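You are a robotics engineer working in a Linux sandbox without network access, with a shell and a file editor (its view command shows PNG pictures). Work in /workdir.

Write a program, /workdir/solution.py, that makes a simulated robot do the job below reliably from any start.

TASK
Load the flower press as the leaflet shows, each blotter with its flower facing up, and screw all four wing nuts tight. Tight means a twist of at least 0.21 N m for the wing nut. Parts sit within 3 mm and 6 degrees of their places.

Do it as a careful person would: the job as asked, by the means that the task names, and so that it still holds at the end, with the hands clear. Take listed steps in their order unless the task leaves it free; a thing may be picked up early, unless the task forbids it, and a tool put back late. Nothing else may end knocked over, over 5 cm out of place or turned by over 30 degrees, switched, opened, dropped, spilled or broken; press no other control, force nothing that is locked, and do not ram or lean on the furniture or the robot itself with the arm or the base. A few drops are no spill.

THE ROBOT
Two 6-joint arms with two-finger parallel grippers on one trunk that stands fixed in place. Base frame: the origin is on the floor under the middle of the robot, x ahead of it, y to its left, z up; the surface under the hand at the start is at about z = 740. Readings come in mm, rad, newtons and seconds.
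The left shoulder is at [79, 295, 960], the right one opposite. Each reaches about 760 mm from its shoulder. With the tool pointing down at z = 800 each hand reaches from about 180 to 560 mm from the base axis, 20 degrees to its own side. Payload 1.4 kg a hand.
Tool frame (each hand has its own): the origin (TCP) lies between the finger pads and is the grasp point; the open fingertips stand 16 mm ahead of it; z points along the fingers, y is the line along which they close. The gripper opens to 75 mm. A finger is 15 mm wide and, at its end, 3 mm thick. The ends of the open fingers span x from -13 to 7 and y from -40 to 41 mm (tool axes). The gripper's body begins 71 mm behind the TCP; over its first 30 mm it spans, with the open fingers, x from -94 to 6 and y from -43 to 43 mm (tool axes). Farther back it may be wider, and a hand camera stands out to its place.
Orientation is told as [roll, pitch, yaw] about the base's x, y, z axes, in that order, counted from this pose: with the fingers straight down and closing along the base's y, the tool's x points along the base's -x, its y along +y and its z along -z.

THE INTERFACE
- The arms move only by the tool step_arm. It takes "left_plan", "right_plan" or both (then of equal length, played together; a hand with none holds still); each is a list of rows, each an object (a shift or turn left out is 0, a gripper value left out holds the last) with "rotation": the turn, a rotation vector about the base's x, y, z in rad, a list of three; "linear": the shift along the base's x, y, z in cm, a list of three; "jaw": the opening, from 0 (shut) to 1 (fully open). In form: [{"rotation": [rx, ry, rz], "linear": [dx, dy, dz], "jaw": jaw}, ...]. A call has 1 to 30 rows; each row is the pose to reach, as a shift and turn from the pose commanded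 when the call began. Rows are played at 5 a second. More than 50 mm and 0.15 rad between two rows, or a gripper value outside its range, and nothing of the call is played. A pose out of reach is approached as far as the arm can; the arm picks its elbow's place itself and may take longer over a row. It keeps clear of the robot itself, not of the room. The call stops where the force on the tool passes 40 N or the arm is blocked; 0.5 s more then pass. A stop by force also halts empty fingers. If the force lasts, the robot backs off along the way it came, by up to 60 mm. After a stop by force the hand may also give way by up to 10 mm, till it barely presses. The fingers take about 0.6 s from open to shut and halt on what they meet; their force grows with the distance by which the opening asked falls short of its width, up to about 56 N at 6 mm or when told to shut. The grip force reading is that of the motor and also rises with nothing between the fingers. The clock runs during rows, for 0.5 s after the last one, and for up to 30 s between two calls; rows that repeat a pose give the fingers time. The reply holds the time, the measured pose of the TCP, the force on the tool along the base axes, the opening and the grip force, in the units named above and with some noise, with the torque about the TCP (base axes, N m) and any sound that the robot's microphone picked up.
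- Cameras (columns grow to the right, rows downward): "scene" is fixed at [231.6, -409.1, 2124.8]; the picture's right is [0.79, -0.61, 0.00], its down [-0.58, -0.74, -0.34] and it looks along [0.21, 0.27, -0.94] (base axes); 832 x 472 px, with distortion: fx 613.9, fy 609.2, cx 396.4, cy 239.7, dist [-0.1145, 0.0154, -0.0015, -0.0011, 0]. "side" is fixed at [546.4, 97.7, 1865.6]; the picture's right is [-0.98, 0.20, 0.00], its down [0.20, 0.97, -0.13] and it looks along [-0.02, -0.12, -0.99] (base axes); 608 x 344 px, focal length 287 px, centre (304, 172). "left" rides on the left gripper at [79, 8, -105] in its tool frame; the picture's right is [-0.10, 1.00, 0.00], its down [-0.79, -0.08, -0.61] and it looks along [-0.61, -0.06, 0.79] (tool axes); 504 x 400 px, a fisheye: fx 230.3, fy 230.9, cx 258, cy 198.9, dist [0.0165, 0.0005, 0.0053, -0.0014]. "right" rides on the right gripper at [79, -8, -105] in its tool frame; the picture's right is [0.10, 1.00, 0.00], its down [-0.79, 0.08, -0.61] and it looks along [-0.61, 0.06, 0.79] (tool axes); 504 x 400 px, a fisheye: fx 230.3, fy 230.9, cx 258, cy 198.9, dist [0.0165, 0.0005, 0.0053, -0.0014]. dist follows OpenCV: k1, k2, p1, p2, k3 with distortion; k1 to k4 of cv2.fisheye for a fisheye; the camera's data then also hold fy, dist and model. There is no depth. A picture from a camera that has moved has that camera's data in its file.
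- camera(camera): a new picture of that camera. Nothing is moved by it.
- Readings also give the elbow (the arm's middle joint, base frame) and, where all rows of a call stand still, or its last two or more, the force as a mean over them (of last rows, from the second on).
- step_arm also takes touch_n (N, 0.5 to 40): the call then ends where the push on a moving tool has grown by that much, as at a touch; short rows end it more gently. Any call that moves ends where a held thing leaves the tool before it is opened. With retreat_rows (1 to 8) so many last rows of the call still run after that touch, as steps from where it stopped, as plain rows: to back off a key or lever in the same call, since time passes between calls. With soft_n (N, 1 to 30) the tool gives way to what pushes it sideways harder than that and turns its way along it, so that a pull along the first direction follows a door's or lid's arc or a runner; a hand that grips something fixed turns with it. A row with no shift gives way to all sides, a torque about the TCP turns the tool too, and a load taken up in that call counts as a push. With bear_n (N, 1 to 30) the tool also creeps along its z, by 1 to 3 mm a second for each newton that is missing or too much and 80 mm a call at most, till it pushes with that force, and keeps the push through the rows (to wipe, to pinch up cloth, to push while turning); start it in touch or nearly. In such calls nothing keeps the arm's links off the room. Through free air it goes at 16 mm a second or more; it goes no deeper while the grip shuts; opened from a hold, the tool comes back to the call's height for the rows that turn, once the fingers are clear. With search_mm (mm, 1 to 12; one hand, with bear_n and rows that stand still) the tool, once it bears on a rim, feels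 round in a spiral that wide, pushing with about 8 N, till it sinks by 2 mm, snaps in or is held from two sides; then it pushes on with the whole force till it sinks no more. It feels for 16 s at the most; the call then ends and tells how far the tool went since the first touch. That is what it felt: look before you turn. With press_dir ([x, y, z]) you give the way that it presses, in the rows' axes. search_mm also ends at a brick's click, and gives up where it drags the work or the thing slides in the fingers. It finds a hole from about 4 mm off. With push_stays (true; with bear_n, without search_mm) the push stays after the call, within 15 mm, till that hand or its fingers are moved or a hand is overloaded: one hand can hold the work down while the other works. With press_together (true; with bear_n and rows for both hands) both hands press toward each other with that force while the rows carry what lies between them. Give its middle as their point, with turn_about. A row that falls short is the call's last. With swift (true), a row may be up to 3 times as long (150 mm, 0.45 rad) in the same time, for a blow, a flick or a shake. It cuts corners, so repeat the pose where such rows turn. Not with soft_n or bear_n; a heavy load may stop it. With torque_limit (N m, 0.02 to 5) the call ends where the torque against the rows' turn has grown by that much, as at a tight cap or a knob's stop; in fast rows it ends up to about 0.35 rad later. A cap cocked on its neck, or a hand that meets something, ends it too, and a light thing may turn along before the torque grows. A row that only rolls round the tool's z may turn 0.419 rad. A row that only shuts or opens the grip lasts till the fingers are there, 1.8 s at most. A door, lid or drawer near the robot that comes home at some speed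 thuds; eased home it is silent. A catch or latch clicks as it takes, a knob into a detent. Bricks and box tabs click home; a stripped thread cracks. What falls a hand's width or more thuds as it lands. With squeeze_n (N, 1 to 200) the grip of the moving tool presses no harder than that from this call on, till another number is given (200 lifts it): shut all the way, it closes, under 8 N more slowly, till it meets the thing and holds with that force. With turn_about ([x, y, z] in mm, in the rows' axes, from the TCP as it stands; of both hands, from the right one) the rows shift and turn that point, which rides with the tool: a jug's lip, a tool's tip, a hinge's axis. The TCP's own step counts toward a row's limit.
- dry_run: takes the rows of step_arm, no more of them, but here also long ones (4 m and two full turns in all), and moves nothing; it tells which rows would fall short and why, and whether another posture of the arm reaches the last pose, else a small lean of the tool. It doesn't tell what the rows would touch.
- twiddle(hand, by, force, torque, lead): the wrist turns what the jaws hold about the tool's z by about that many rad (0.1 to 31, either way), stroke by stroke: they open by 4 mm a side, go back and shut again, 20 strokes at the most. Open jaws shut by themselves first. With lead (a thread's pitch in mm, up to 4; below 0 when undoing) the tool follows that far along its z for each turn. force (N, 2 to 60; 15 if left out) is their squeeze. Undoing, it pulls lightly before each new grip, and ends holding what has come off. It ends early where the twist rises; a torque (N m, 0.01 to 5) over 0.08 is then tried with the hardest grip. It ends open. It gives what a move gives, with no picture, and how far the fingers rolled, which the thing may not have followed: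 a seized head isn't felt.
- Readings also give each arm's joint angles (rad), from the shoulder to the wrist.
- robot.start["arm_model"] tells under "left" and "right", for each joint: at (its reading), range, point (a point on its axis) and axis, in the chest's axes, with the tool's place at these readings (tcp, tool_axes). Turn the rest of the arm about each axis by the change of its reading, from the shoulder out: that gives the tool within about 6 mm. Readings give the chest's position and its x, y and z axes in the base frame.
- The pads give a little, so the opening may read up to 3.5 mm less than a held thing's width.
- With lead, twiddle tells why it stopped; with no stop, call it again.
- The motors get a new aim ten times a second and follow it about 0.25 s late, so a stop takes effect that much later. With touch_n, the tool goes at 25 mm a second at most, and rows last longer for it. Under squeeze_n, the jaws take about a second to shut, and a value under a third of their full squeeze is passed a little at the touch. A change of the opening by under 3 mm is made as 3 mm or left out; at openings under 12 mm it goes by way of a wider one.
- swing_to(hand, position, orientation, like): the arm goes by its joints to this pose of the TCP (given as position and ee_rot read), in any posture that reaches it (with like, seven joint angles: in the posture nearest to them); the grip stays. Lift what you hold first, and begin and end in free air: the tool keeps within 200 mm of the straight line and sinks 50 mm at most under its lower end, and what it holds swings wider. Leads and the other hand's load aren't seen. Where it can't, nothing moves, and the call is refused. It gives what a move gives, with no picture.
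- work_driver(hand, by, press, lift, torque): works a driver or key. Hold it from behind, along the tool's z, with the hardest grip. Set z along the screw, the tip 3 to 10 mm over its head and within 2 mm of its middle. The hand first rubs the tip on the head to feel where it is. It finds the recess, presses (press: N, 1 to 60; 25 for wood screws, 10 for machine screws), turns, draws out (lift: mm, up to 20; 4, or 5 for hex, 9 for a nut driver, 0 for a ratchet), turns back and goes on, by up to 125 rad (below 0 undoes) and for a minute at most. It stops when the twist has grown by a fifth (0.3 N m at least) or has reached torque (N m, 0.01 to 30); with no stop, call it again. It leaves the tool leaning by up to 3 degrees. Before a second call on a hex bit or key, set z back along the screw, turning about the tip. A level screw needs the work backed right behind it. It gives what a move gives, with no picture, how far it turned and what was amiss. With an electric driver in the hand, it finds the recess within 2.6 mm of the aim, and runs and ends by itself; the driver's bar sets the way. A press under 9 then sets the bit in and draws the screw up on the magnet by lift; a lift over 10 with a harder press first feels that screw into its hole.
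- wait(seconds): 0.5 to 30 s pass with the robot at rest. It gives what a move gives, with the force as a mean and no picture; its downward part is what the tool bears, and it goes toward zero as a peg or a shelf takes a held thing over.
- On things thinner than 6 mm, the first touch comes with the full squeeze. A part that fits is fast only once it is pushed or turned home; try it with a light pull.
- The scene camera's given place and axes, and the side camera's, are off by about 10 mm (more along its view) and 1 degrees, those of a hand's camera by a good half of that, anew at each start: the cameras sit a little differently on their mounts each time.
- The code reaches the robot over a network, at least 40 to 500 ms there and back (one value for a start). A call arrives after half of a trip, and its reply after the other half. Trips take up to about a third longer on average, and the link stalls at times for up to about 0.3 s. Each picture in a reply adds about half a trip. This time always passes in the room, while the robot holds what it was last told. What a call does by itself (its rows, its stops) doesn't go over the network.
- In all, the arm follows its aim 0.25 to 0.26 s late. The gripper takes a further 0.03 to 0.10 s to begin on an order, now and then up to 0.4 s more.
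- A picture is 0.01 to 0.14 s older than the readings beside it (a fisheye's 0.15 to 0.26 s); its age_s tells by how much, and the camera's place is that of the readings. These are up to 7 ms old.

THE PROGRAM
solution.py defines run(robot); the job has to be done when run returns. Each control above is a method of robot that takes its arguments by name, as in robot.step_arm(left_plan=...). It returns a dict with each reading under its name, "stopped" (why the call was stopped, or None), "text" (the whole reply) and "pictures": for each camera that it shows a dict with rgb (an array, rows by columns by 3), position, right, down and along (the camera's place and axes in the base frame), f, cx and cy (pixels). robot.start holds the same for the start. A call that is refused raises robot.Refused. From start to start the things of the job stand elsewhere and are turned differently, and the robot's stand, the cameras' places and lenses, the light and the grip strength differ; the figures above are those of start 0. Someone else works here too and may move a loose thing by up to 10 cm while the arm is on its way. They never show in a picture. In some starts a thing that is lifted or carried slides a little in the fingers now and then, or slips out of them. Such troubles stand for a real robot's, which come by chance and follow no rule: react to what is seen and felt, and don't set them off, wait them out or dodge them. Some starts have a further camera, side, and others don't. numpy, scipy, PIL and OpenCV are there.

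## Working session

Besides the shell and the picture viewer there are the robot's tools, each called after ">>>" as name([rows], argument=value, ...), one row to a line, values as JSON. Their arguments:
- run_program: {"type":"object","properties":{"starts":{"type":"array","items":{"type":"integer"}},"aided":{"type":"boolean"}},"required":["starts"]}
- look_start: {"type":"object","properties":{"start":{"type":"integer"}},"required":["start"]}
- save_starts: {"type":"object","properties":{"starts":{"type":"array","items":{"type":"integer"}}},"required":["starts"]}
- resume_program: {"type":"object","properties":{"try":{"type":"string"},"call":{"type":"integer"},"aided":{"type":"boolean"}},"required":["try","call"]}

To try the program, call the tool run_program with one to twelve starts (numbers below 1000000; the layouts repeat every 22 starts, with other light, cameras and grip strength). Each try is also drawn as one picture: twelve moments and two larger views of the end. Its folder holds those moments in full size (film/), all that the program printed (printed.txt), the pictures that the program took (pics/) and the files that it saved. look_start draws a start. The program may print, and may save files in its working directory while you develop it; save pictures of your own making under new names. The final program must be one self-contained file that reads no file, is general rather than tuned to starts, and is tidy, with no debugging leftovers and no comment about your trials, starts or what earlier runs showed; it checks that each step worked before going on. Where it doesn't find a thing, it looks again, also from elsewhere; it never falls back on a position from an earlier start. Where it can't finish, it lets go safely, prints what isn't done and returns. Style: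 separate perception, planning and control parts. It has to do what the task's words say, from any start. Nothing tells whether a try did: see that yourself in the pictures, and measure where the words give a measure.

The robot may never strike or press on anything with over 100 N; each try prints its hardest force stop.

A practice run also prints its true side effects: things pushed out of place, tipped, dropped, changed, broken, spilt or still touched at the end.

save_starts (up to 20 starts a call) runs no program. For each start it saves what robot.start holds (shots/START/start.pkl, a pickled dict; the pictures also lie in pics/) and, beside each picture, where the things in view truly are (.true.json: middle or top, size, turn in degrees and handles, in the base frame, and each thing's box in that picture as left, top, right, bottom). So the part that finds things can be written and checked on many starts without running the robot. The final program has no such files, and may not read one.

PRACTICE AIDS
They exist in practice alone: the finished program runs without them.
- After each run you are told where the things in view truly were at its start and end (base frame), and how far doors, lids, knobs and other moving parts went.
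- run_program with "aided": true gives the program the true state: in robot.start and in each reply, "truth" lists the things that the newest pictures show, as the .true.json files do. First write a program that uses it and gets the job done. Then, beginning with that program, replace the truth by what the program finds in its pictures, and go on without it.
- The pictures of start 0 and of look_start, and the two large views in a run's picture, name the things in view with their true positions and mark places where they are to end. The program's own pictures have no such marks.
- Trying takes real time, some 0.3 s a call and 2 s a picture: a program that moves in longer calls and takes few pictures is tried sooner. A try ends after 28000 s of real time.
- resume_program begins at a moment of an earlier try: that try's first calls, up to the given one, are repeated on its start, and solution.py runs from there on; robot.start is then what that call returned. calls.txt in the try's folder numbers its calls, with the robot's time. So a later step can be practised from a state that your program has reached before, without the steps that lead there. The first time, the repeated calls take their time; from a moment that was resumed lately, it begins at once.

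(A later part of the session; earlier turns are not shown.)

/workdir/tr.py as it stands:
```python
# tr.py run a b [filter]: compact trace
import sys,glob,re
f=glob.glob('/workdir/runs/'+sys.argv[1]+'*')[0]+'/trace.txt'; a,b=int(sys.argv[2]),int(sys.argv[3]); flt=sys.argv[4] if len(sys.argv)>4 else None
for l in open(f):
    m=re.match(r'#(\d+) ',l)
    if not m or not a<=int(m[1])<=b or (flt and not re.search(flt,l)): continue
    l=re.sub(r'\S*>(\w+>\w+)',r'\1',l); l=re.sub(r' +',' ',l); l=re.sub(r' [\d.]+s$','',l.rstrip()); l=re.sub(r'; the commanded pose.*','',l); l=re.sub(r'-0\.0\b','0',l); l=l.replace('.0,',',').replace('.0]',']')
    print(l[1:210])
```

>>> run_program(starts=[137,138,139,140,142,143,144,149,150,151,152,153], aided=true)

```text
start 137: the program ran to its end; ended at 2125 s after 1168 calls; force stops 0; side effects: none; picture: runs/036_start137/film.png
truly, at the start (base frame, mm): press base middle [551.0, 44.0, 774.0], turned -91.0 degrees; felt pad middle [538.0, 493.0, 756.0], turned -90.0 degrees; pink flower blotter middle [550.0, -276.0, 755.0], turned -85.0 degrees; felt pad middle [538.0, 427.0, 756.0], turned -90.0 degrees; yellow flower blotter middle [544.0, -211.0, 755.0], turned -85.0 degrees; press board middle [538.0, 229.0, 759.0], turned -90.0 degrees; felt pad middle [538.0, 361.0, 756.0], turned -90.0 degrees; blue flower blotter middle [560.0, -408.0, 755.0], turned -85.0 degrees; felt pad middle [538.0, 295.0, 756.0], turned -90.0 degrees; purple flower blotter middle [555.0, -342.0, 755.0], turned -85.0 degrees; press board middle [539.0, -145.0, 759.0], turned -85.0 degrees; brass washer middle [518.0, 174.0, 754.0], turned -90.0 degrees; brass washer middle [558.0, 174.0, 754.0], turned -90.0 degrees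; brass washer middle [514.0, -92.0, 754.0], turned -85.0 degrees; brass washer middle [554.0, -88.0, 754.0], turned -85.0 degrees; wing nut middle [478.0, 174.0, 753.0], turned -90.0 degrees
truly, at the end (base frame, mm): press base middle [531.0, 39.0, 774.0], turned -91.0 degrees; felt pad middle [530.0, -5.0, 775.0], turned -91.0 degrees; pink flower blotter middle [533.0, 83.0, 770.0], turned -91.0 degrees; felt pad middle [533.0, 84.0, 775.0], turned -92.0 degrees; yellow flower blotter middle [533.0, 83.0, 780.0], turned -92.0 degrees; press board middle [532.0, 85.0, 788.0], turned -91.0 degrees; felt pad middle [530.0, -5.0, 765.0], turned -91.0 degrees; blue flower blotter middle [531.0, -4.0, 770.0], turned -91.0 degrees; felt pad middle [533.0, 83.0, 765.0], turned -91.0 degrees; purple flower blotter middle [531.0, -4.0, 780.0], turned -91.0 degrees; press board middle [531.0, -6.0, 788.0], turned -91.0 degrees; brass washer middle [590.0, 83.0, 795.0], turned -94.0 degrees; brass washer middle [473.0, -4.0, 795.0], turned -152.0 degrees; brass washer middle [474.0, 85.0, 795.0], turned -25.0 degrees; brass washer middle [588.0, -6.0, 795.0], turned -88.0 degrees; wing nut middle [590.0, 82.0, 803.0], turned -132.0 degrees
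The press is loaded and all four wing nuts are tight.
calls 1168 clock 2124 real 4757

start 138: the program ran to its end; ended at 2106 s after 1221 calls; force stops 0; side effects: none; picture: runs/036_start138/film.png
truly, at the start (base frame, mm): press base middle [551.0, -10.0, 774.0], turned -95.0 degrees; felt pad middle [545.0, 445.0, 756.0], turned -88.0 degrees; pink flower blotter middle [538.0, -331.0, 755.0], turned -90.0 degrees; felt pad middle [547.0, 379.0, 756.0], turned -88.0 degrees; yellow flower blotter middle [538.0, -265.0, 755.0], turned -90.0 degrees; press board middle [553.0, 181.0, 759.0], turned -88.0 degrees; felt pad middle [549.0, 313.0, 756.0], turned -88.0 degrees; blue flower blotter middle [538.0, -463.0, 755.0], turned -90.0 degrees; felt pad middle [551.0, 247.0, 756.0], turned -88.0 degrees; purple flower blotter middle [538.0, -397.0, 755.0], turned -90.0 degrees; press board middle [538.0, -199.0, 759.0], turned -90.0 degrees; brass washer middle [534.0, 125.0, 754.0], turned -88.0 degrees; brass washer middle [574.0, 126.0, 754.0], turned -88.0 degrees; brass washer middle [518.0, -144.0, 754.0], turned -90.0 degrees; brass washer middle [558.0, -144.0, 754.0], turned -90.0 degrees; wing nut middle [494.0, 124.0, 753.0], turned -88.0 degrees
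truly, at the end (base frame, mm): press base middle [530.0, -7.0, 774.0], turned -96.0 degrees; felt pad middle [526.0, -51.0, 775.0], turned -96.0 degrees; pink flower blotter middle [535.0, 36.0, 770.0], turned -96.0 degrees; felt pad middle [535.0, 37.0, 775.0], turned -96.0 degrees; yellow flower blotter middle [535.0, 37.0, 780.0], turned -96.0 degrees; press board middle [534.0, 38.0, 788.0], turned -96.0 degrees; felt pad middle [526.0, -51.0, 765.0], turned -96.0 degrees; blue flower blotter middle [526.0, -51.0, 770.0], turned -96.0 degrees; felt pad middle [534.0, 37.0, 765.0], turned -96.0 degrees; purple flower blotter middle [524.0, -52.0, 780.0], turned -96.0 degrees; press board middle [524.0, -52.0, 788.0], turned -96.0 degrees; brass washer middle [592.0, 31.0, 795.0], turned -96.0 degrees; brass washer middle [477.0, 43.0, 795.0], turned -159.0 degrees; brass washer middle [583.0, -58.0, 794.0], turned -98.0 degrees; brass washer middle [468.0, -46.0, 795.0], turned -16.0 degrees; wing nut middle [592.0, 30.0, 803.0], turned -139.0 degrees
The press is loaded and all four wing nuts are tight.
calls 1221 clock 2106 real 5161

start 139: the program ran to its end; ended at 2195 s after 1173 calls; force stops 0; side effects: none; picture: runs/036_start139/film.png
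truly, at the start (base frame, mm): press base middle [529.0, -58.0, 774.0], turned -94.0 degrees; felt pad middle [538.0, 393.0, 756.0], turned -90.0 degrees; pink flower blotter middle [520.0, -375.0, 755.0], turned -91.0 degrees; felt pad middle [538.0, 327.0, 756.0], turned -90.0 degrees; yellow flower blotter middle [521.0, -309.0, 755.0], turned -91.0 degrees; press board middle [538.0, 129.0, 759.0], turned -90.0 degrees; felt pad middle [538.0, 261.0, 756.0], turned -90.0 degrees; blue flower blotter middle [517.0, -507.0, 755.0], turned -91.0 degrees; felt pad middle [538.0, 195.0, 756.0], turned -90.0 degrees; purple flower blotter middle [518.0, -441.0, 755.0], turned -91.0 degrees; press board middle [523.0, -243.0, 759.0], turned -91.0 degrees; brass washer middle [518.0, 74.0, 754.0], turned -90.0 degrees; brass washer middle [558.0, 74.0, 754.0], turned -90.0 degrees; brass washer middle [504.0, -187.0, 754.0], turned -91.0 degrees; brass washer middle [544.0, -188.0, 754.0], turned -91.0 degrees; wing nut middle [478.0, 74.0, 753.0], turned -90.0 degrees
truly, at the end (base frame, mm): press base middle [517.0, -50.0, 774.0], turned -92.0 degrees; felt pad middle [516.0, -94.0, 775.0], turned -92.0 degrees; pink flower blotter middle [519.0, -6.0, 770.0], turned -92.0 degrees; felt pad middle [518.0, -5.0, 775.0], turned -92.0 degrees; yellow flower blotter middle [519.0, -5.0, 780.0], turned -92.0 degrees; press board middle [517.0, -5.0, 788.0], turned -92.0 degrees; felt pad middle [516.0, -94.0, 765.0], turned -92.0 degrees; blue flower blotter middle [515.0, -94.0, 770.0], turned -92.0 degrees; felt pad middle [518.0, -6.0, 765.0], turned -92.0 degrees; purple flower blotter middle [516.0, -93.0, 780.0], turned -91.0 degrees; press board middle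 [515.0, -95.0, 788.0], turned -92.0 degrees; brass washer middle [576.0, -7.0, 795.0], turned -117.0 degrees; brass washer middle [460.0, -4.0, 795.0], turned -133.0 degrees; brass washer middle [573.0, -96.0, 795.0], turned -93.0 degrees; brass washer middle [458.0, -93.0, 795.0], turned -115.0 degrees; wing nut middle [576.0, -8.0, 803.0], turned -136.0 degrees
While trying to put the near right washer on: the washer isn't where it should be.
The press is loaded and all four wing nuts are tight.
calls 1173 clock 2194 real 5062

start 140: the program ran to its end; ended at 1978 s after 1124 calls; force stops 0; side effects: none; picture: runs/036_start140/film.png
truly, at the start (base frame, mm): press base middle [528.0, 2.0, 774.0], turned -90.0 degrees; felt pad middle [538.0, 443.0, 756.0], turned -90.0 degrees; pink flower blotter middle [547.0, -332.0, 755.0], turned -98.0 degrees; felt pad middle [538.0, 377.0, 756.0], turned -90.0 degrees; yellow flower blotter middle [556.0, -267.0, 755.0], turned -98.0 degrees; press board middle [538.0, 179.0, 759.0], turned -90.0 degrees; felt pad middle [538.0, 311.0, 756.0], turned -90.0 degrees; blue flower blotter middle [529.0, -463.0, 755.0], turned -98.0 degrees; felt pad middle [538.0, 245.0, 756.0], turned -90.0 degrees; purple flower blotter middle [538.0, -397.0, 755.0], turned -98.0 degrees; press board middle [564.0, -201.0, 759.0], turned -98.0 degrees; brass washer middle [518.0, 124.0, 754.0], turned -90.0 degrees; brass washer middle [558.0, 124.0, 754.0], turned -90.0 degrees; brass washer middle [552.0, -144.0, 754.0], turned -98.0 degrees; brass washer middle [592.0, -149.0, 754.0], turned -98.0 degrees; wing nut middle [478.0, 124.0, 753.0], turned -90.0 degrees
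truly, at the end (base frame, mm): press base middle [509.0, -5.0, 774.0], turned -92.0 degrees; felt pad middle [507.0, -48.0, 775.0], turned -92.0 degrees; pink flower blotter middle [511.0, 39.0, 770.0], turned -92.0 degrees; felt pad middle [510.0, 39.0, 775.0], turned -92.0 degrees; yellow flower blotter middle [511.0, 40.0, 780.0], turned -92.0 degrees; press board middle [511.0, 41.0, 788.0], turned -92.0 degrees; felt pad middle [508.0, -49.0, 765.0], turned -92.0 degrees; blue flower blotter middle [508.0, -48.0, 770.0], turned -92.0 degrees; felt pad middle [510.0, 39.0, 765.0], turned -92.0 degrees; purple flower blotter middle [507.0, -48.0, 780.0], turned -92.0 degrees; press board middle [508.0, -50.0, 788.0], turned -92.0 degrees; brass washer middle [452.0, 42.0, 795.0], turned -153.0 degrees; brass washer middle [449.0, -47.0, 795.0], turned -53.0 degrees; wing nut middle [568.0, 37.0, 803.0], turned -133.0 degrees; wing nut middle [449.0, -46.0, 803.0], turned 167.0 degrees; wing nut middle [452.0, 42.0, 803.0], turned -148.0 degrees
The press is loaded and all four wing nuts are tight.
calls 1124 clock 1977 real 4706

start 142: the program ran to its end; ended at 2269 s after 1287 calls; force stops 0; side effects: none; picture: runs/036_start142/film.png
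truly, at the start (base frame, mm): press base middle [550.0, 90.0, 774.0], turned -90.0 degrees; felt pad middle [538.0, 543.0, 756.0], turned -90.0 degrees; pink flower blotter middle [540.0, -222.0, 755.0], turned -88.0 degrees; felt pad middle [538.0, 477.0, 756.0], turned -90.0 degrees; yellow flower blotter middle [538.0, -156.0, 755.0], turned -88.0 degrees; press board middle [538.0, 279.0, 759.0], turned -90.0 degrees; felt pad middle [538.0, 411.0, 756.0], turned -90.0 degrees; blue flower blotter middle [545.0, -353.0, 755.0], turned -88.0 degrees; felt pad middle [538.0, 345.0, 756.0], turned -90.0 degrees; purple flower blotter middle [543.0, -288.0, 755.0], turned -88.0 degrees; press board middle [536.0, -90.0, 759.0], turned -88.0 degrees; brass washer middle [518.0, 224.0, 754.0], turned -90.0 degrees; brass washer middle [558.0, 224.0, 754.0], turned -90.0 degrees; brass washer middle [514.0, -35.0, 754.0], turned -88.0 degrees; brass washer middle [554.0, -34.0, 754.0], turned -88.0 degrees; wing nut middle [478.0, 224.0, 753.0], turned -90.0 degrees
truly, at the end (base frame, mm): press base middle [537.0, 87.0, 774.0], turned -91.0 degrees; felt pad middle [536.0, 43.0, 775.0], turned -91.0 degrees; pink flower blotter middle [538.0, 131.0, 770.0], turned -91.0 degrees; felt pad middle [538.0, 131.0, 775.0], turned -91.0 degrees; yellow flower blotter middle [537.0, 131.0, 780.0], turned -91.0 degrees; press board middle [535.0, 41.0, 788.0], turned -91.0 degrees; felt pad middle [537.0, 43.0, 765.0], turned -91.0 degrees; blue flower blotter middle [537.0, 43.0, 770.0], turned -91.0 degrees; felt pad middle [538.0, 130.0, 765.0], turned -91.0 degrees; purple flower blotter middle [535.0, 42.0, 780.0], turned -90.0 degrees; press board middle [538.0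, 132.0, 788.0], turned -91.0 degrees; brass washer middle [478.0, 43.0, 795.0], turned -153.0 degrees; brass washer middle [480.0, 131.0, 794.0], turned -15.0 degrees; wing nut middle [479.0, 131.0, 803.0], turned -136.0 degrees; wing nut middle [478.0, 43.0, 803.0], turned 44.0 degrees; wing nut middle [595.0, 130.0, 803.0], turned 85.0 degrees
The press is loaded and all four wing nuts are tight.
calls 1287 clock 2268 real 5823

start 143: the program ran to its end; ended at 2949 s after 1315 calls; force stops 0; side effects: none; picture: runs/036_start143/film.png
truly, at the start (base frame, mm): press base middle [476.0, 141.0, 774.0], turned -91.0 degrees; felt pad middle [438.0, 593.0, 756.0], turned -90.0 degrees; pink flower blotter middle [438.0, -181.0, 755.0], turned -90.0 degrees; felt pad middle [438.0, 527.0, 756.0], turned -90.0 degrees; yellow flower blotter middle [438.0, -116.0, 755.0], turned -90.0 degrees; press board middle [438.0, 329.0, 759.0], turned -90.0 degrees; felt pad middle [438.0, 461.0, 756.0], turned -90.0 degrees; blue flower blotter middle [438.0, -314.0, 755.0], turned -90.0 degrees; felt pad middle [438.0, 395.0, 756.0], turned -90.0 degrees; purple flower blotter middle [438.0, -247.0, 755.0], turned -90.0 degrees; press board middle [438.0, -50.0, 759.0], turned -90.0 degrees; brass washer middle [418.0, 274.0, 754.0], turned -90.0 degrees; brass washer middle [458.0, 274.0, 754.0], turned -90.0 degrees; brass washer middle [418.0, 5.0, 754.0], turned -90.0 degrees; brass washer middle [458.0, 5.0, 754.0], turned -90.0 degrees; wing nut middle [340.0, 324.0, 746.0], turned -85.0 degrees
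truly, at the end (base frame, mm): press base middle [457.0, 134.0, 774.0], turned -90.0 degrees; felt pad middle [458.0, 91.0, 775.0], turned -90.0 degrees; pink flower blotter middle [457.0, 179.0, 770.0], turned -90.0 degrees; felt pad middle [456.0, 179.0, 775.0], turned -90.0 degrees; yellow flower blotter middle [457.0, 178.0, 780.0], turned -90.0 degrees; press board middle [457.0, 179.0, 788.0], turned -90.0 degrees; felt pad middle [458.0, 90.0, 765.0], turned -90.0 degrees; blue flower blotter middle [457.0, 91.0, 770.0], turned -90.0 degrees; felt pad middle [457.0, 178.0, 765.0], turned -90.0 degrees; purple flower blotter middle [458.0, 91.0, 780.0], turned -90.0 degrees; press board middle [457.0, 89.0, 788.0], turned -89.0 degrees; brass washer middle [514.0, 179.0, 795.0], turned -91.0 degrees; brass washer middle [399.0, 178.0, 795.0], turned -90.0 degrees; brass washer middle [516.0, 90.0, 795.0], turned -92.0 degrees; brass washer middle [399.0, 89.0, 795.0], turned -161.0 degrees; wing nut middle [399.0, 178.0, 803.0], turned 52.0 degrees
While trying to put the far right nut on: the fingers don't get round the nut.
The press is loaded and all four wing nuts are tight.
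calls 1315 clock 2948 real 6009

start 144: the program ran to its end; ended at 1745 s after 1040 calls; force stops 0; side effects: none; picture: runs/036_start144/film.png
truly, at the start (base frame, mm): press base middle [555.0, 146.0, 774.0], turned -91.0 degrees; felt pad middle [538.0, 593.0, 756.0], turned -90.0 degrees; pink flower blotter middle [509.0, -181.0, 755.0], turned -92.0 degrees; felt pad middle [538.0, 527.0, 756.0], turned -90.0 degrees; yellow flower blotter middle [511.0, -115.0, 755.0], turned -92.0 degrees; press board middle [538.0, 329.0, 759.0], turned -90.0 degrees; felt pad middle [538.0, 461.0, 756.0], turned -90.0 degrees; blue flower blotter middle [504.0, -313.0, 755.0], turned -92.0 degrees; felt pad middle [538.0, 395.0, 756.0], turned -90.0 degrees; purple flower blotter middle [506.0, -247.0, 755.0], turned -92.0 degrees; press board middle [513.0, -49.0, 759.0], turned -92.0 degrees; brass washer middle [518.0, 274.0, 754.0], turned -90.0 degrees; brass washer middle [558.0, 274.0, 754.0], turned -90.0 degrees; brass washer middle [495.0, 6.0, 754.0], turned -92.0 degrees; brass washer middle [535.0, 5.0, 754.0], turned -92.0 degrees; wing nut middle [478.0, 274.0, 753.0], turned -90.0 degrees
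truly, at the end (base frame, mm): press base middle [535.0, 137.0, 774.0], turned -90.0 degrees; felt pad middle [534.0, 93.0, 775.0], turned -90.0 degrees; pink flower blotter middle [536.0, 181.0, 770.0], turned -90.0 degrees; felt pad middle [535.0, 182.0, 775.0], turned -90.0 degrees; yellow flower blotter middle [535.0, 182.0, 780.0], turned -90.0 degrees; press board middle [536.0, 182.0, 788.0], turned -90.0 degrees; felt pad middle [535.0, 93.0, 765.0], turned -90.0 degrees; blue flower blotter middle [536.0, 93.0, 770.0], turned -90.0 degrees; felt pad middle [536.0, 181.0, 765.0], turned -91.0 degrees; purple flower blotter middle [536.0, 93.0, 780.0], turned -90.0 degrees; press board middle [536.0, 92.0, 788.0], turned -90.0 degrees; brass washer middle [593.0, 182.0, 795.0], turned -89.0 degrees; brass washer middle [477.0, 93.0, 795.0], turned -46.0 degrees; brass washer middle [477.0, 182.0, 795.0], turned -37.0 degrees; brass washer middle [593.0, 92.0, 795.0], turned -94.0 degrees; wing nut middle [593.0, 181.0, 803.0], turned -135.0 degrees
The press is loaded and all four wing nuts are tight.
calls 1040 clock 1745 real 4602

start 149: the program ran to its end; ended at 2256 s after 1175 calls; force stops 0; side effects: none; picture: runs/036_start149/film.png
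truly, at the start (base frame, mm): press base middle [449.0, 139.0, 774.0], turned -93.0 degrees; felt pad middle [438.0, 593.0, 756.0], turned -90.0 degrees; pink flower blotter middle [408.0, -179.0, 755.0], turned -90.0 degrees; felt pad middle [438.0, 527.0, 756.0], turned -90.0 degrees; yellow flower blotter middle [408.0, -113.0, 755.0], turned -90.0 degrees; press board middle [438.0, 329.0, 759.0], turned -90.0 degrees; felt pad middle [438.0, 461.0, 756.0], turned -90.0 degrees; blue flower blotter middle [408.0, -311.0, 755.0], turned -90.0 degrees; felt pad middle [438.0, 395.0, 756.0], turned -90.0 degrees; purple flower blotter middle [408.0, -245.0, 755.0], turned -90.0 degrees; press board middle [408.0, -47.0, 759.0], turned -90.0 degrees; brass washer middle [418.0, 274.0, 754.0], turned -90.0 degrees; brass washer middle [458.0, 274.0, 754.0], turned -90.0 degrees; brass washer middle [387.0, 8.0, 754.0], turned -90.0 degrees; brass washer middle [427.0, 8.0, 754.0], turned -90.0 degrees; wing nut middle [378.0, 274.0, 753.0], turned -90.0 degrees
truly, at the end (base frame, mm): press base middle [361.0, 126.0, 774.0], turned -90.0 degrees; felt pad middle [362.0, 83.0, 775.0], turned -90.0 degrees; pink flower blotter middle [361.0, 169.0, 770.0], turned -90.0 degrees; felt pad middle [361.0, 171.0, 775.0], turned -90.0 degrees; yellow flower blotter middle [362.0, 169.0, 780.0], turned -90.0 degrees; press board middle [362.0, 170.0, 787.0], turned -90.0 degrees; felt pad middle [362.0, 82.0, 765.0], turned -90.0 degrees; blue flower blotter middle [361.0, 83.0, 770.0], turned -90.0 degrees; felt pad middle [362.0, 170.0, 765.0], turned -90.0 degrees; purple flower blotter middle [362.0, 83.0, 780.0], turned -90.0 degrees; press board middle [362.0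, 81.0, 788.0], turned -90.0 degrees; brass washer middle [419.0, 170.0, 794.0], turned -90.0 degrees; brass washer middle [461.0, 270.0, 753.0], turned 180.0 degrees; brass washer middle [303.0, 171.0, 794.0], turned -90.0 degrees; brass washer middle [419.0, 82.0, 794.0], turned -91.0 degrees; wing nut middle [378.0, 274.0, 753.0], turned -90.0 degrees
While trying to put the near right washer on: the fingers didn't get hold of the washer.
While trying to put the near right washer on: the washer isn't where it should be.
While trying to put the near right washer on: the washer isn't where it was seen.
While trying to put the near right washer on: the washer isn't where it was seen.
While trying to put the near right washer on: the washer isn't where it was seen.
While trying to put the near right washer on: the washer isn't where it was seen.
While trying to put the near right washer on: the washer isn't where it was seen.
While trying to put the near right washer on: the washer isn't where it was seen.
While trying to put the near right washer on: the washer isn't where it should be.
Not done: put the near right washer on.
calls 1175 clock 2256 real 2603

start 150: the program ran to its end; ended at 2058 s after 1168 calls; force stops 0; side effects: none; picture: runs/036_start150/film.png
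truly, at the start (base frame, mm): press base middle [539.0, 87.0, 774.0], turned -89.0 degrees; felt pad middle [538.0, 543.0, 756.0], turned -90.0 degrees; pink flower blotter middle [535.0, -231.0, 755.0], turned -85.0 degrees; felt pad middle [538.0, 477.0, 756.0], turned -90.0 degrees; yellow flower blotter middle [530.0, -166.0, 755.0], turned -85.0 degrees; press board middle [538.0, 279.0, 759.0], turned -90.0 degrees; felt pad middle [538.0, 411.0, 756.0], turned -90.0 degrees; blue flower blotter middle [547.0, -363.0, 755.0], turned -85.0 degrees; felt pad middle [538.0, 345.0, 756.0], turned -90.0 degrees; purple flower blotter middle [541.0, -297.0, 755.0], turned -85.0 degrees; press board middle [524.0, -100.0, 759.0], turned -85.0 degrees; brass washer middle [518.0, 224.0, 754.0], turned -90.0 degrees; brass washer middle [558.0, 224.0, 754.0], turned -90.0 degrees; brass washer middle [499.0, -47.0, 754.0], turned -85.0 degrees; brass washer middle [539.0, -43.0, 754.0], turned -85.0 degrees; wing nut middle [464.0, 208.0, 751.0], turned -100.0 degrees
truly, at the end (base frame, mm): press base middle [525.0, 82.0, 774.0], turned -91.0 degrees; felt pad middle [524.0, 38.0, 775.0], turned -91.0 degrees; pink flower blotter middle [526.0, 126.0, 770.0], turned -90.0 degrees; felt pad middle [525.0, 126.0, 775.0], turned -91.0 degrees; yellow flower blotter middle [526.0, 126.0, 780.0], turned -91.0 degrees; press board middle [526.0, 127.0, 788.0], turned -91.0 degrees; felt pad middle [523.0, 38.0, 765.0], turned -90.0 degrees; blue flower blotter middle [525.0, 38.0, 770.0], turned -90.0 degrees; felt pad middle [524.0, 126.0, 765.0], turned -91.0 degrees; purple flower blotter middle [525.0, 37.0, 780.0], turned -90.0 degrees; press board middle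 [525.0, 36.0, 788.0], turned -91.0 degrees; brass washer middle [583.0, 125.0, 795.0], turned -94.0 degrees; brass washer middle [466.0, 38.0, 795.0], turned -150.0 degrees; brass washer middle [467.0, 127.0, 795.0], turned -25.0 degrees; brass washer middle [582.0, 37.0, 795.0], turned -105.0 degrees; wing nut middle [466.0, 38.0, 803.0], turned 42.0 degrees
The press is loaded and all four wing nuts are tight.
calls 1168 clock 2057 real 4836

start 151: the program ran to its end; ended at 2428 s after 1174 calls; force stops 0; side effects: none; picture: runs/036_start151/film.png
truly, at the start (base frame, mm): press base middle [550.0, 140.0, 774.0], turned -90.0 degrees; felt pad middle [538.0, 593.0, 756.0], turned -90.0 degrees; pink flower blotter middle [526.0, -172.0, 755.0], turned -93.0 degrees; felt pad middle [538.0, 527.0, 756.0], turned -90.0 degrees; yellow flower blotter middle [529.0, -106.0, 755.0], turned -93.0 degrees; press board middle [538.0, 329.0, 759.0], turned -90.0 degrees; felt pad middle [538.0, 461.0, 756.0], turned -90.0 degrees; blue flower blotter middle [518.0, -304.0, 755.0], turned -93.0 degrees; felt pad middle [538.0, 395.0, 756.0], turned -90.0 degrees; purple flower blotter middle [522.0, -238.0, 755.0], turned -93.0 degrees; press board middle [533.0, -40.0, 759.0], turned -93.0 degrees; brass washer middle [518.0, 274.0, 754.0], turned -90.0 degrees; brass washer middle [558.0, 274.0, 754.0], turned -90.0 degrees; brass washer middle [516.0, 16.0, 754.0], turned -93.0 degrees; brass washer middle [556.0, 14.0, 754.0], turned -93.0 degrees; wing nut middle [478.0, 274.0, 753.0], turned -90.0 degrees
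truly, at the end (base frame, mm): press base middle [539.0, 139.0, 774.0], turned -91.0 degrees; felt pad middle [538.0, 95.0, 775.0], turned -91.0 degrees; pink flower blotter middle [539.0, 183.0, 770.0], turned -90.0 degrees; felt pad middle [541.0, 183.0, 775.0], turned -91.0 degrees; yellow flower blotter middle [539.0, 183.0, 780.0], turned -91.0 degrees; press board middle [538.0, 94.0, 788.0], turned -91.0 degrees; felt pad middle [538.0, 95.0, 765.0], turned -91.0 degrees; blue flower blotter middle [538.0, 96.0, 770.0], turned -91.0 degrees; felt pad middle [540.0, 184.0, 765.0], turned -91.0 degrees; purple flower blotter middle [538.0, 95.0, 780.0], turned -91.0 degrees; press board middle [540.0, 184.0, 788.0], turned -91.0 degrees; brass washer middle [481.0, 95.0, 795.0], turned -153.0 degrees; brass washer middle [482.0, 184.0, 795.0], turned -172.0 degrees; wing nut middle [482.0, 184.0, 803.0], turned -128.0 degrees; wing nut middle [481.0, 96.0, 803.0], turned 45.0 degrees; wing nut middle [598.0, 182.0, 803.0], turned -127.0 degrees
The press is loaded and all four wing nuts are tight.
calls 1174 clock 2428 real 5272

start 152: the program ran to its end; ended at 2216 s after 1215 calls; force stops 0; side effects: none; picture: runs/036_start152/film.png
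truly, at the start (base frame, mm): press base middle [497.0, 139.0, 774.0], turned -88.0 degrees; felt pad middle [488.0, 593.0, 756.0], turned -90.0 degrees; pink flower blotter middle [477.0, -178.0, 755.0], turned -90.0 degrees; felt pad middle [488.0, 527.0, 756.0], turned -90.0 degrees; yellow flower blotter middle [477.0, -112.0, 755.0], turned -90.0 degrees; press board middle [488.0, 329.0, 759.0], turned -90.0 degrees; felt pad middle [488.0, 461.0, 756.0], turned -90.0 degrees; blue flower blotter middle [476.0, -310.0, 755.0], turned -90.0 degrees; felt pad middle [488.0, 395.0, 756.0], turned -90.0 degrees; purple flower blotter middle [476.0, -244.0, 755.0], turned -90.0 degrees; press board middle [478.0, -46.0, 759.0], turned -90.0 degrees; brass washer middle [468.0, 274.0, 754.0], turned -90.0 degrees; brass washer middle [508.0, 274.0, 754.0], turned -90.0 degrees; brass washer middle [458.0, 9.0, 754.0], turned -90.0 degrees; brass washer middle [498.0, 9.0, 754.0], turned -90.0 degrees; wing nut middle [428.0, 274.0, 753.0], turned -90.0 degrees
truly, at the end (base frame, mm): press base middle [369.0, 133.0, 774.0], turned -89.0 degrees; felt pad middle [369.0, 89.0, 775.0], turned -89.0 degrees; pink flower blotter middle [368.0, 176.0, 770.0], turned -89.0 degrees; felt pad middle [368.0, 176.0, 775.0], turned -89.0 degrees; yellow flower blotter middle [369.0, 178.0, 780.0], turned -89.0 degrees; press board middle [369.0, 176.0, 787.0], turned -89.0 degrees; felt pad middle [370.0, 89.0, 765.0], turned -89.0 degrees; blue flower blotter middle [370.0, 90.0, 770.0], turned -89.0 degrees; felt pad middle [369.0, 176.0, 765.0], turned -89.0 degrees; purple flower blotter middle [370.0, 89.0, 780.0], turned -89.0 degrees; press board middle [370.0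, 88.0, 788.0], turned -89.0 degrees; brass washer middle [471.0, 270.0, 753.0], turned -180.0 degrees; brass washer middle [426.0, 178.0, 794.0], turned -89.0 degrees; brass washer middle [310.0, 176.0, 794.0], turned -89.0 degrees; brass washer middle [428.0, 90.0, 794.0], turned -90.0 degrees; wing nut middle [428.0, 274.0, 753.0], turned -90.0 degrees
While trying to put the far left washer on: the fingers didn't get hold of the washer.
While trying to put the far left washer on: the washer isn't where it should be.
While trying to put the near right washer on: the washer isn't where it was seen.
While trying to put the near right washer on: the washer isn't where it was seen.
While trying to put the near right washer on: the washer isn't where it was seen.
While trying to put the near right washer on: the washer isn't where it was seen.
While trying to put the near right washer on: the washer isn't where it was seen.
While trying to put the near right washer on: the washer isn't where it was seen.
While trying to put the near right washer on: the washer isn't where it was seen.
While trying to put the near right washer on: the washer isn't where it was seen.
Not done: put the near right washer on.
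calls 1215 clock 2215 real 2607

start 153: the program ran to its end; ended at 2327 s after 1284 calls; force stops 0; side effects: none; picture: runs/036_start153/film.png
truly, at the start (base frame, mm): press base middle [544.0, 142.0, 774.0], turned -98.0 degrees; felt pad middle [538.0, 593.0, 756.0], turned -90.0 degrees; pink flower blotter middle [538.0, -181.0, 755.0], turned -90.0 degrees; felt pad middle [538.0, 527.0, 756.0], turned -90.0 degrees; yellow flower blotter middle [538.0, -115.0, 755.0], turned -90.0 degrees; press board middle [538.0, 329.0, 759.0], turned -90.0 degrees; felt pad middle [538.0, 461.0, 756.0], turned -90.0 degrees; blue flower blotter middle [538.0, -313.0, 755.0], turned -90.0 degrees; felt pad middle [538.0, 395.0, 756.0], turned -90.0 degrees; purple flower blotter middle [538.0, -247.0, 755.0], turned -90.0 degrees; press board middle [538.0, -49.0, 759.0], turned -90.0 degrees; brass washer middle [518.0, 274.0, 754.0], turned -90.0 degrees; brass washer middle [558.0, 274.0, 754.0], turned -90.0 degrees; brass washer middle [518.0, 6.0, 754.0], turned -90.0 degrees; brass washer middle [558.0, 6.0, 754.0], turned -90.0 degrees; wing nut middle [478.0, 274.0, 753.0], turned -90.0 degrees
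truly, at the end (base frame, mm): press base middle [350.0, 17.0, 774.0], turned -100.0 degrees; felt pad middle [342.0, -26.0, 775.0], turned -99.0 degrees; pink flower blotter middle [357.0, 62.0, 770.0], turned -99.0 degrees; felt pad middle [357.0, 61.0, 775.0], turned -100.0 degrees; yellow flower blotter middle [357.0, 60.0, 780.0], turned -99.0 degrees; press board middle [343.0, -27.0, 788.0], turned -100.0 degrees; felt pad middle [343.0, -26.0, 765.0], turned -99.0 degrees; blue flower blotter middle [343.0, -27.0, 770.0], turned -99.0 degrees; felt pad middle [357.0, 61.0, 765.0], turned -100.0 degrees; purple flower blotter middle [343.0, -26.0, 780.0], turned -99.0 degrees; press board middle [358.0, 61.0, 788.0], turned -99.0 degrees; brass washer middle [400.0, -36.0, 795.0], turned -38.0 degrees; brass washer middle [286.0, -16.0, 795.0], turned -55.0 degrees; brass washer middle [414.0, 51.0, 795.0], turned -101.0 degrees; brass washer middle [300.0, 70.0, 795.0], turned -152.0 degrees; wing nut middle [300.0, 70.0, 803.0], turned -142.0 degrees
While trying to put the far right nut on: the nut isn't where it was seen.
The press is loaded and all four wing nuts are tight.
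calls 1284 clock 2327 real 5377
```

```bash
cd /workdir; for s in 149 152; do n=$(grep -m1 "get hold of the washer" runs/036_start$s/trace.txt | cut -d' ' -f1 | tr -d '#'); echo $s $n; python tr.py 036_start$s $((n-10)) $((n+60)) 'PICK|PUT|PUSH|SETB|INSP|>pick|desc' | cut -c1-170; done; grep -h "PICK washer" runs/036*/trace.txt | awk '{print $4,$5,$6,$8,$9,$10,$12,$13,$14}' | sort | uniq -c | sort -rn | head -70
```

```text
149 403
393 PICK washer [466,278,754] lean0 L pitch-0.06 along0 lift0.0 firm1.00 slack13 width17.6 ahead0 head0.00
394 mv l 14 [457.9,276.7,828.2] w28.9 F [0,1,1] T-0.01 travel>move
395 look l _load>pick | bas0.65 pur0.21 nut0.29 inn1.5/0.2 A68n
396 mv l 7 [457.6,276.8,795.5] w28.9 F [-2,-0,-1] T0.02 pick>descend
396 desc l from 32 miss [-0.4,2.6,-0.8,0.1,0,0.2] used [-0.7,1.5,-1.8] lag [-0.5,-1,-1]
397 look l _load>pick | bas0.68 fel0.04 nut0.27 inn0.3/0.0 A68n
398 mv l 7 [457.8,274.9,781.6] w28.9 F [-2,1,0] T-0.01 settle>descend
398 desc l from 15 miss [0.2,1.8,1,0.1,0.2,0] used [-0.5,-1,-1] lag [-0.6,-1.7,-2.1]
399 mv l 7 [458.6,273.5,769.3] w28.9 F [-1,1,0] T-0.03 settle>descend
399 desc l from 15 miss [1,0.5,2.8,0.1,0.1,-0.1] used [-0.5,-1.4,-1.6] lag [-1.5,-1.7,-4.4]
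400 mv l 9 [459.2,272.3,767.4] w28.9 F [0,0,1] T-0.04 settle>descend
400 desc l from 3 miss [1.6,-0.7,0.9,0.1,0,-0.1] used [-1.1,-1.6,-3.3] lag [-2.7,-0.8,-4.2]
401 mv l 9 [457.7,272.9,765.6] w28.9 F [-1,-0,0] T0.01 settle>descend
401 desc l from 1 miss [0,-0.4,-1,0.1,0.1,-0.1] used [-2.1,-1.1,-3.8] lag [-2.1,-1,-2.9]
402 look l _load>pick | bas0.68 fel0.02 nut0.30 inn1.1/0.1 A64n
403 mv l 2 [456,272.4,763.5] w7.2 F [-1,0,1] T-0.03 pick>set_opening
403 SETBACK the fingers didn't get hold of the washer _load>pick
406 PICK washer [466,278,754] lean0 L pitch0.30 along0 lift0.0 firm1.00 slack13 width17.6 ahead0 head-0.26
407 mv l 11 [454.4,276.2,823.6] w30.4 F [-0,0,1] T0.00 travel>move
408 look l _load>pick | bas0.64 fel0.04 pur0.14 was0.16 nut0.45 was0.36 inn1.1/0.1 A65w
409 look l _load>pick | bas0.64 fel0.03 pur0.16 was0.16 nut0.46 inn0.2/0.0 A65w
409 SETBACK the washer isn't where it should be _load>pick
152 315
306 PICK washer [465,277,754] lean0 L pitch-0.06 along0 lift0.0 firm1.00 slack13 width17.6 ahead0 head-0.00
307 mv r 29 [313.4,-383.7,927.2] w57.8 F [2,-0,-0] T0.00 travel>move
308 mv l 13 [469.6,277.3,827.3] w30.8 F [-0,-0,0] T-0.05 travel>move
309 look l _load>pick | bas0.60 pin0.28 yel0.36 nut0.42 nut0.18 inn0.8/0.1 A70
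310 mv l 7 [469.3,273.6,796] w30.8 F [1,1,0] T-0.03 pick>descend
310 desc l from 33 miss [0.5,1.4,2.1,0.3,-0.3,0] used [-0.4,-1,-0.7] lag [-0.9,-2.3,-2.8]
311 look l _load>pick | bas0.61 fel0.22 yel0.35 inn0.3/0.0 A72
312 mv l 8 [467.9,271.1,777.6] w30.8 F [1,0,0] T-0.02 settle>descend
312 desc l from 18 miss [-0.8,-0.8,-0.3,0.1,0.2,0.1] used [-0.9,-2.3,-2.8] lag [-0.2,-1.5,-2.5]
313 mv l 7 [468.2,271.4,764] w30.8 F [-1,-0,-0] T-0.03 settle>descend
313 desc l from 14 miss [-0.5,-0.7,0.1,0.1,0.2,0] used [-0.5,-1.8,-2.6] lag [0,-1.3,-2.7]
314 look l _load>pick | bas0.68 fel0.29 nut0.41 was0.46 inn0.5/0.0 A72
315 mv l 2 [468.7,271.1,762.7] w7.6 F [0,-0,0] T0.01 pick>set_opening
315 SETBACK the fingers didn't get hold of the washer _load>pick
318 PICK washer [465,277,754] lean0 L pitch0.30 along0 lift0.0 firm1.00 slack13 width17.6 ahead0 head-0.26
319 mv l 11 [465.1,275.4,827.5] w30.4 F [-0,0,1] T0.04 travel>move
320 look l _load>pick | bas0.65 fel0.16 yel0.27 was0.09 nut0.19 was0.43 inn2.5/0.2 A65w
321 look l _load>pick | bas0.65 fel0.17 yel0.30 was0.09 nut0.18 was0.39 inn0.4/0.0 A65w
321 SETBACK the washer isn't where it should be _load>pick
324 PICK washer [505,276,754] lean0 L pitch0.06 along0 lift0.0 firm1.00 slack13 width17.6 ahead0 head-0.00
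325 mv l 12 [508,270.7,825.7] w30.4 F [1,0,-1] T-0.02 travel>move
326 look l _load>pick | bas0.51 pin0.44 fel0.18 yel0.23 nut0.49 inn0.4/0.1 A67
327 mv l 7 [508.2,271.3,793.7] w30.4 F [-1,0,1] T0.00 pick>descend
327 desc l from 31 miss [-0.5,-1.9,-0.7,-0.4,-0.2,-0.1] used [-0.2,-1.5,-2.6] lag [0.2,-0.3,-1.9]
328 look l _load>pick | bas0.53 yel0.38 nut0.45 inn0.4/0.1 A67
329 mv l 7 [507.7,271.7,778.5] w30.4 F [-3,-0,-0] T0.02 settle>descend
329 desc l from 15 miss [-1,-1.2,0.1,-0.2,0.6,-0.1] used [0.2,-0.3,-1.9] lag [1.2,0.9,-2]
330 mv l 7 [510.7,272.8,764.8] w30.4 F [-0,0,0] T0.00 settle>descend
330 desc l from 14 miss [1.9,-0.1,0.3,-0.1,-0.3,-0.1] used [0.8,0.4,-1.9] lag [-1.1,0.6,-2.3]
331 mv l 9 [508.8,273.1,765.9] w30.4 F [0,0,0] T-0.03 settle>descend
331 desc l from 0 miss [0,0.3,1.4,0,-0.2,0.2] used [-0.3,0.5,-2.1] lag [-0.4,0.4,-3.6]
332 mv l 9 [509.5,273.4,764.1] w30.4 F [-1,-1,0] T0.03 settle>descend
332 desc l from 1 miss [0.7,0.5,-0.3,0,0.3,0.3] used [-0.3,0.5,-3] lag [-1.1,-0.1,-2.6]
333 look l _load>pick | bas0.54 was0.35 inn0.3/0.0 A64
334 mv l 2 [509,273.9,761.6] w17.5 F [2,-0,1] T0.03 pick>set_opening
335 mv l 11 [506.7,273,790.3] w17.5 F [-1,-0,-0] T-0.06 _load>pick
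336 mv l 2 [507.4,272.5,793.8] w17.1 F [5,0,-0] T-0.04 pick>set_opening
337 look l _load>pick | bas0.54 yel0.40 was0.78 nut0.47 | held [0.3,-0.1,10.3] inn0.5/0.0 A64
340 mv l 7 [425.8,174.3,827.3] w17.1 F [-0,0,-0] T-0.04 thread>descend
340 desc l from 23 miss [-0.4,0.3,-0.2,-0.1,0.1,0] used [-0.8,0.2,-2.8] lag [-0.4,-0.2,-2.4]
342 mv l 6 [425.3,174.4,818.8] w17.1 F [1,0,-0] T0.00 thread>descend
342 desc l from 8 miss [-0.8,0.5,-0.8,0.1,-0.1,0] used [-0.4,-0.2,-2.4] lag [0.4,-0.6,-1.6]
344 mv l 10 [427.1,173.5,820.4] w17.1 F [-1,0,1] T-0.04 thread>descend
344 desc l from -1 miss [0.9,-0.3,0.7,0,0,0] used [0.1,-0.4,-1.9] lag [-0.8,0,-2.6]
346 mv l 10 [426.1,173.6,820.1] w17.1 F [0,0,0] T-0.04 thread>descend
346 desc l from 1 miss [0,-0.6,0.4,0,0.2,-0.1] used [-0.4,-0.2,-2.4] lag [-0.5,0.5,-2.8]
348 mv l 8 [426.7,173.6,810] w17.1 F [2,-0,3] T0.02 thread>descend
348 desc l from 12 miss [0.5,-0.4,2.3,-0.1,-0.1,0] used [-0.5,0.2,-2.6] lag [-1,0.6,-4.9]
352 PICK washer [455,11,754] lean0 L pitch0.06 along0 lift0.0 firm1.00 slack13 width17.6 ahead0 head0.00
353 mv l 16 [455.2,3.1,821.7] w28.9 F [3,-2,-1] T-0.04 travel>move
354 look l _load>pick +washer[467,273,754] | bas0.56 fel0.01 fel0.30 boa0.47 nut0.37 inn1.1/0.2 A69W
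355 mv l 7 [456.5,2.3,795] w28.9 F [1,-1,1] T-0.01 pick>descend
355 desc l from 25 miss [-0.3,1.3,-1.8,0,0.3,-0.1] used [-0.8,0.5,-2.6] lag [-0.5,-0.7,-0.9]
356 look l _load>pick | bas0.56 fel0.01 fel0.14 nut0.42 inn0.6/0.1 A70
357 mv l 7 [456.4,2.2,783] w28.9 F [-2,2,0] T-0.02 settle>descend
357 desc l from 14 miss [-0.3,0.7,2.5,0.3,0.1,-0.1] used [-0.5,-0.7,-0.9] lag [-0.2,-1.6,-3.3]
358 mv l 7 [457.4,0.5,766.7] w28.9 F [1,-0,-0] T-0.01 settle>descend
358 desc l from 17 miss [0.7,-0.7,0.2,0,-0.3,-0.1] used [-0.3,-1.2,-2.3] lag [-1,-0.4,-2.5]
359 look l _load>pick | bas0.61 nut0.34 inn0.5/0.0 A71
360 mv l 2 [456.3,1.1,764.7] w17.1 F [-2,2,-0] T0.00 pick>set_opening
361 mv l 11 [454.7,2.3,791.5] w17.1 F [-0,-0,0] T0.03 _load>pick
362 mv l 2 [454.8,2.3,792.5] w17.1 F [-1,0,-1] T-0.01 pick>set_opening
363 look l _load>pick | bas0.56 fel0.01 fel0.12 nut0.40 was0.75 | held [-0.7,0.1,11.4] inn0.4/0.0 A68
366 mv l 7 [309.6,172.6,828.5] w17.1 F [-1,1,0] T-0.02 thread>descend
366 desc l from 23 miss [-0.3,0.3,0.1,0.2,-0.3,-0.1] used [-0.7,-0.8,-2.4] lag [-0.1,-0.3,-2.5]
368 mv l 6 [309.9,172.8,820.1] w17.1 F [-0,-1,1] T-0.03 thread>descend
368 desc l from 8 miss [-0.2,0,-0.3,0,-0.1,0] used [-0.1,-0.3,-2.5] lag [-0.2,-0.8,-2.1]
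370 mv l 7 [310.4,171.8,809.9] w17.1 F [-1,1,3] T-0.02 thread>descend
370 desc l from 12 miss [0.6,-0.4,1.5,0,0,0.3] used [-0.2,-0.6,-2.3] lag [-0.6,0.1,-3.8]
374 PICK washer [495,10,754] lean0 L pitch0.30 along0 lift0.0 firm1.00 slack13 width17.6 ahead0 head0.00
375 mv l 18 [497.1,2.1,831.6] w28.9 F [0,0,1] T-0.02 travel>move
      1 [586,-151,754] lean0 R along0 lift0.0 firm1.00 width17.6 ahead0 head0.00
      1 [577,127,754] lean0 L along0 lift0.0 firm1.00 width17.6 ahead0 head-0.00
      1 [567,278,754] lean0 L along0 lift0.0 firm1.00 width17.6 ahead0 head0.01
      1 [567,15,754] lean0 L along0 lift0.0 firm1.00 width17.6 ahead0 head0.01
      1 [564,74,754] lean0 L along0 lift0.0 firm1.00 width17.6 ahead0 head-0.26
      1 [561,-144,754] lean0 R along0 lift0.0 firm1.00 width17.6 ahead0 head0.00
      1 [560,275,754] lean0 L along0 lift0.0 firm1.00 width17.6 ahead0 head-0.00
      1 [559,224,754] lean0 L along0 lift0.0 firm1.00 width17.6 ahead0 head0.01
      1 [557,-34,754] lean0 R along0 lift0.0 firm1.00 width17.6 ahead0 head0.00
      1 [556,172,754] lean0 L along0 lift0.0 firm1.00 width17.6 ahead0 head-0.00
      1 [554,223,754] lean0 L along0 lift0.0 firm1.00 width17.6 ahead0 head-0.00
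      1 [553,123,754] lean0 L along0 lift0.0 firm1.00 width17.6 ahead0 head-0.01
      1 [551,9,754] lean0 L along0 lift0.0 firm1.00 width17.6 ahead0 head-0.26
      1 [551,-91,754] lean0 R along0 lift0.0 firm1.00 width17.6 ahead0 head-0.00
      1 [551,-189,754] lean0 R along0 lift0.0 firm1.00 width17.6 ahead0 head0.00
      1 [548,280,754] lean0 L along0 lift0.0 firm1.00 width17.6 ahead0 head-0.01
      1 [546,-145,754] lean0 R along0 lift0.0 firm1.00 width17.6 ahead0 head-0.26
      1 [536,4,754] lean0 L along0 lift0.0 firm1.00 width17.6 ahead0 head0.00
      1 [536,126,754] lean0 L along0 lift0.0 firm1.00 width17.6 ahead0 head-0.00
      1 [535,-45,754] lean0 R along0 lift0.0 firm1.00 width17.6 ahead0 head0.26
      1 [527,17,754] lean0 L along0 lift0.0 firm1.00 width17.6 ahead0 head0.01
      1 [526,276,754] lean0 L along0 lift0.0 firm1.00 width17.6 ahead0 head0.01
      1 [524,74,754] lean0 L along0 lift0.0 firm1.00 width17.6 ahead0 head0.00
      1 [521,-144,754] lean0 R along0 lift0.0 firm1.00 width17.6 ahead0 head0.00
      1 [520,275,754] lean0 L along0 lift0.0 firm1.00 width17.6 ahead0 head-0.00
      1 [519,224,754] lean0 L along0 lift0.0 firm1.00 width17.6 ahead0 head0.01
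      1 [516,-37,754] lean0 R along0 lift0.0 firm1.00 width17.6 ahead0 head0.00
      1 [515,172,754] lean0 L along0 lift0.0 firm1.00 width17.6 ahead0 head0.00
      1 [514,223,754] lean0 L along0 lift0.0 firm1.00 width17.6 ahead0 head-0.00
      1 [512,123,754] lean0 L along0 lift0.0 firm1.00 width17.6 ahead0 head-0.01
      1 [511,-95,754] lean0 R along0 lift0.0 firm1.00 width17.6 ahead0 head-0.00
      1 [510,9,754] lean0 L along0 lift0.0 firm1.00 width17.6 ahead0 head0.00
      1 [510,-188,754] lean0 R along0 lift0.0 firm1.00 width17.6 ahead0 head0.00
      1 [508,280,754] lean0 L along0 lift0.0 firm1.00 width17.6 ahead0 head-0.01
      1 [505,276,754] lean0 L along0 lift0.0 firm1.00 width17.6 ahead0 head-0.00
      1 [496,6,754] lean0 L along0 lift0.0 firm1.00 width17.6 ahead0 head0.00
      1 [495,10,754] lean0 L along0 lift0.0 firm1.00 width17.6 ahead0 head0.00
      1 [495,-48,754] lean0 R along0 lift0.0 firm1.00 width17.6 ahead0 head-0.00
      1 [467,273,754] lean0 L along0 lift3.0 firm1.00 width17.6 ahead-5 head1.57
      1 [467,271,754] lean0 L along0 lift0.0 firm1.00 width17.6 ahead0 head-0.00
      1 [466,278,754] lean0 L along0 lift0.0 firm1.00 width17.6 ahead0 head0.00
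      1 [466,278,754] lean0 L along0 lift0.0 firm1.00 width17.6 ahead0 head-0.26
      1 [465,277,754] lean0 L along0 lift0.0 firm1.00 width17.6 ahead0 head-0.26
      1 [465,277,754] lean0 L along0 lift0.0 firm1.00 width17.6 ahead0 head-0.00
      1 [465,0,754] lean0 L along0 lift0.0 firm1.00 width17.6 ahead0 head-0.00
      1 [455,11,754] lean0 L along0 lift0.0 firm1.00 width17.6 ahead0 head0.00
      1 [436,10,754] lean0 L along0 lift0.0 firm1.00 width17.6 ahead0 head0.00
      1 [427,271,754] lean0 L along0 lift0.0 firm1.00 width17.6 ahead0 head-0.00
      1 [426,278,754] lean0 L along0 lift0.0 firm1.00 width17.6 ahead0 head0.00
      1 [425,1,754] lean0 L along0 lift0.0 firm1.00 width17.6 ahead0 head-0.00
      1 [396,10,754] lean0 L along0 lift0.0 firm1.00 width17.6 ahead0 head0.00
      1 [305,-195,741] lean1 R along0 lift4.4 firm0.35 width17.6 ahead4 head0.52
```

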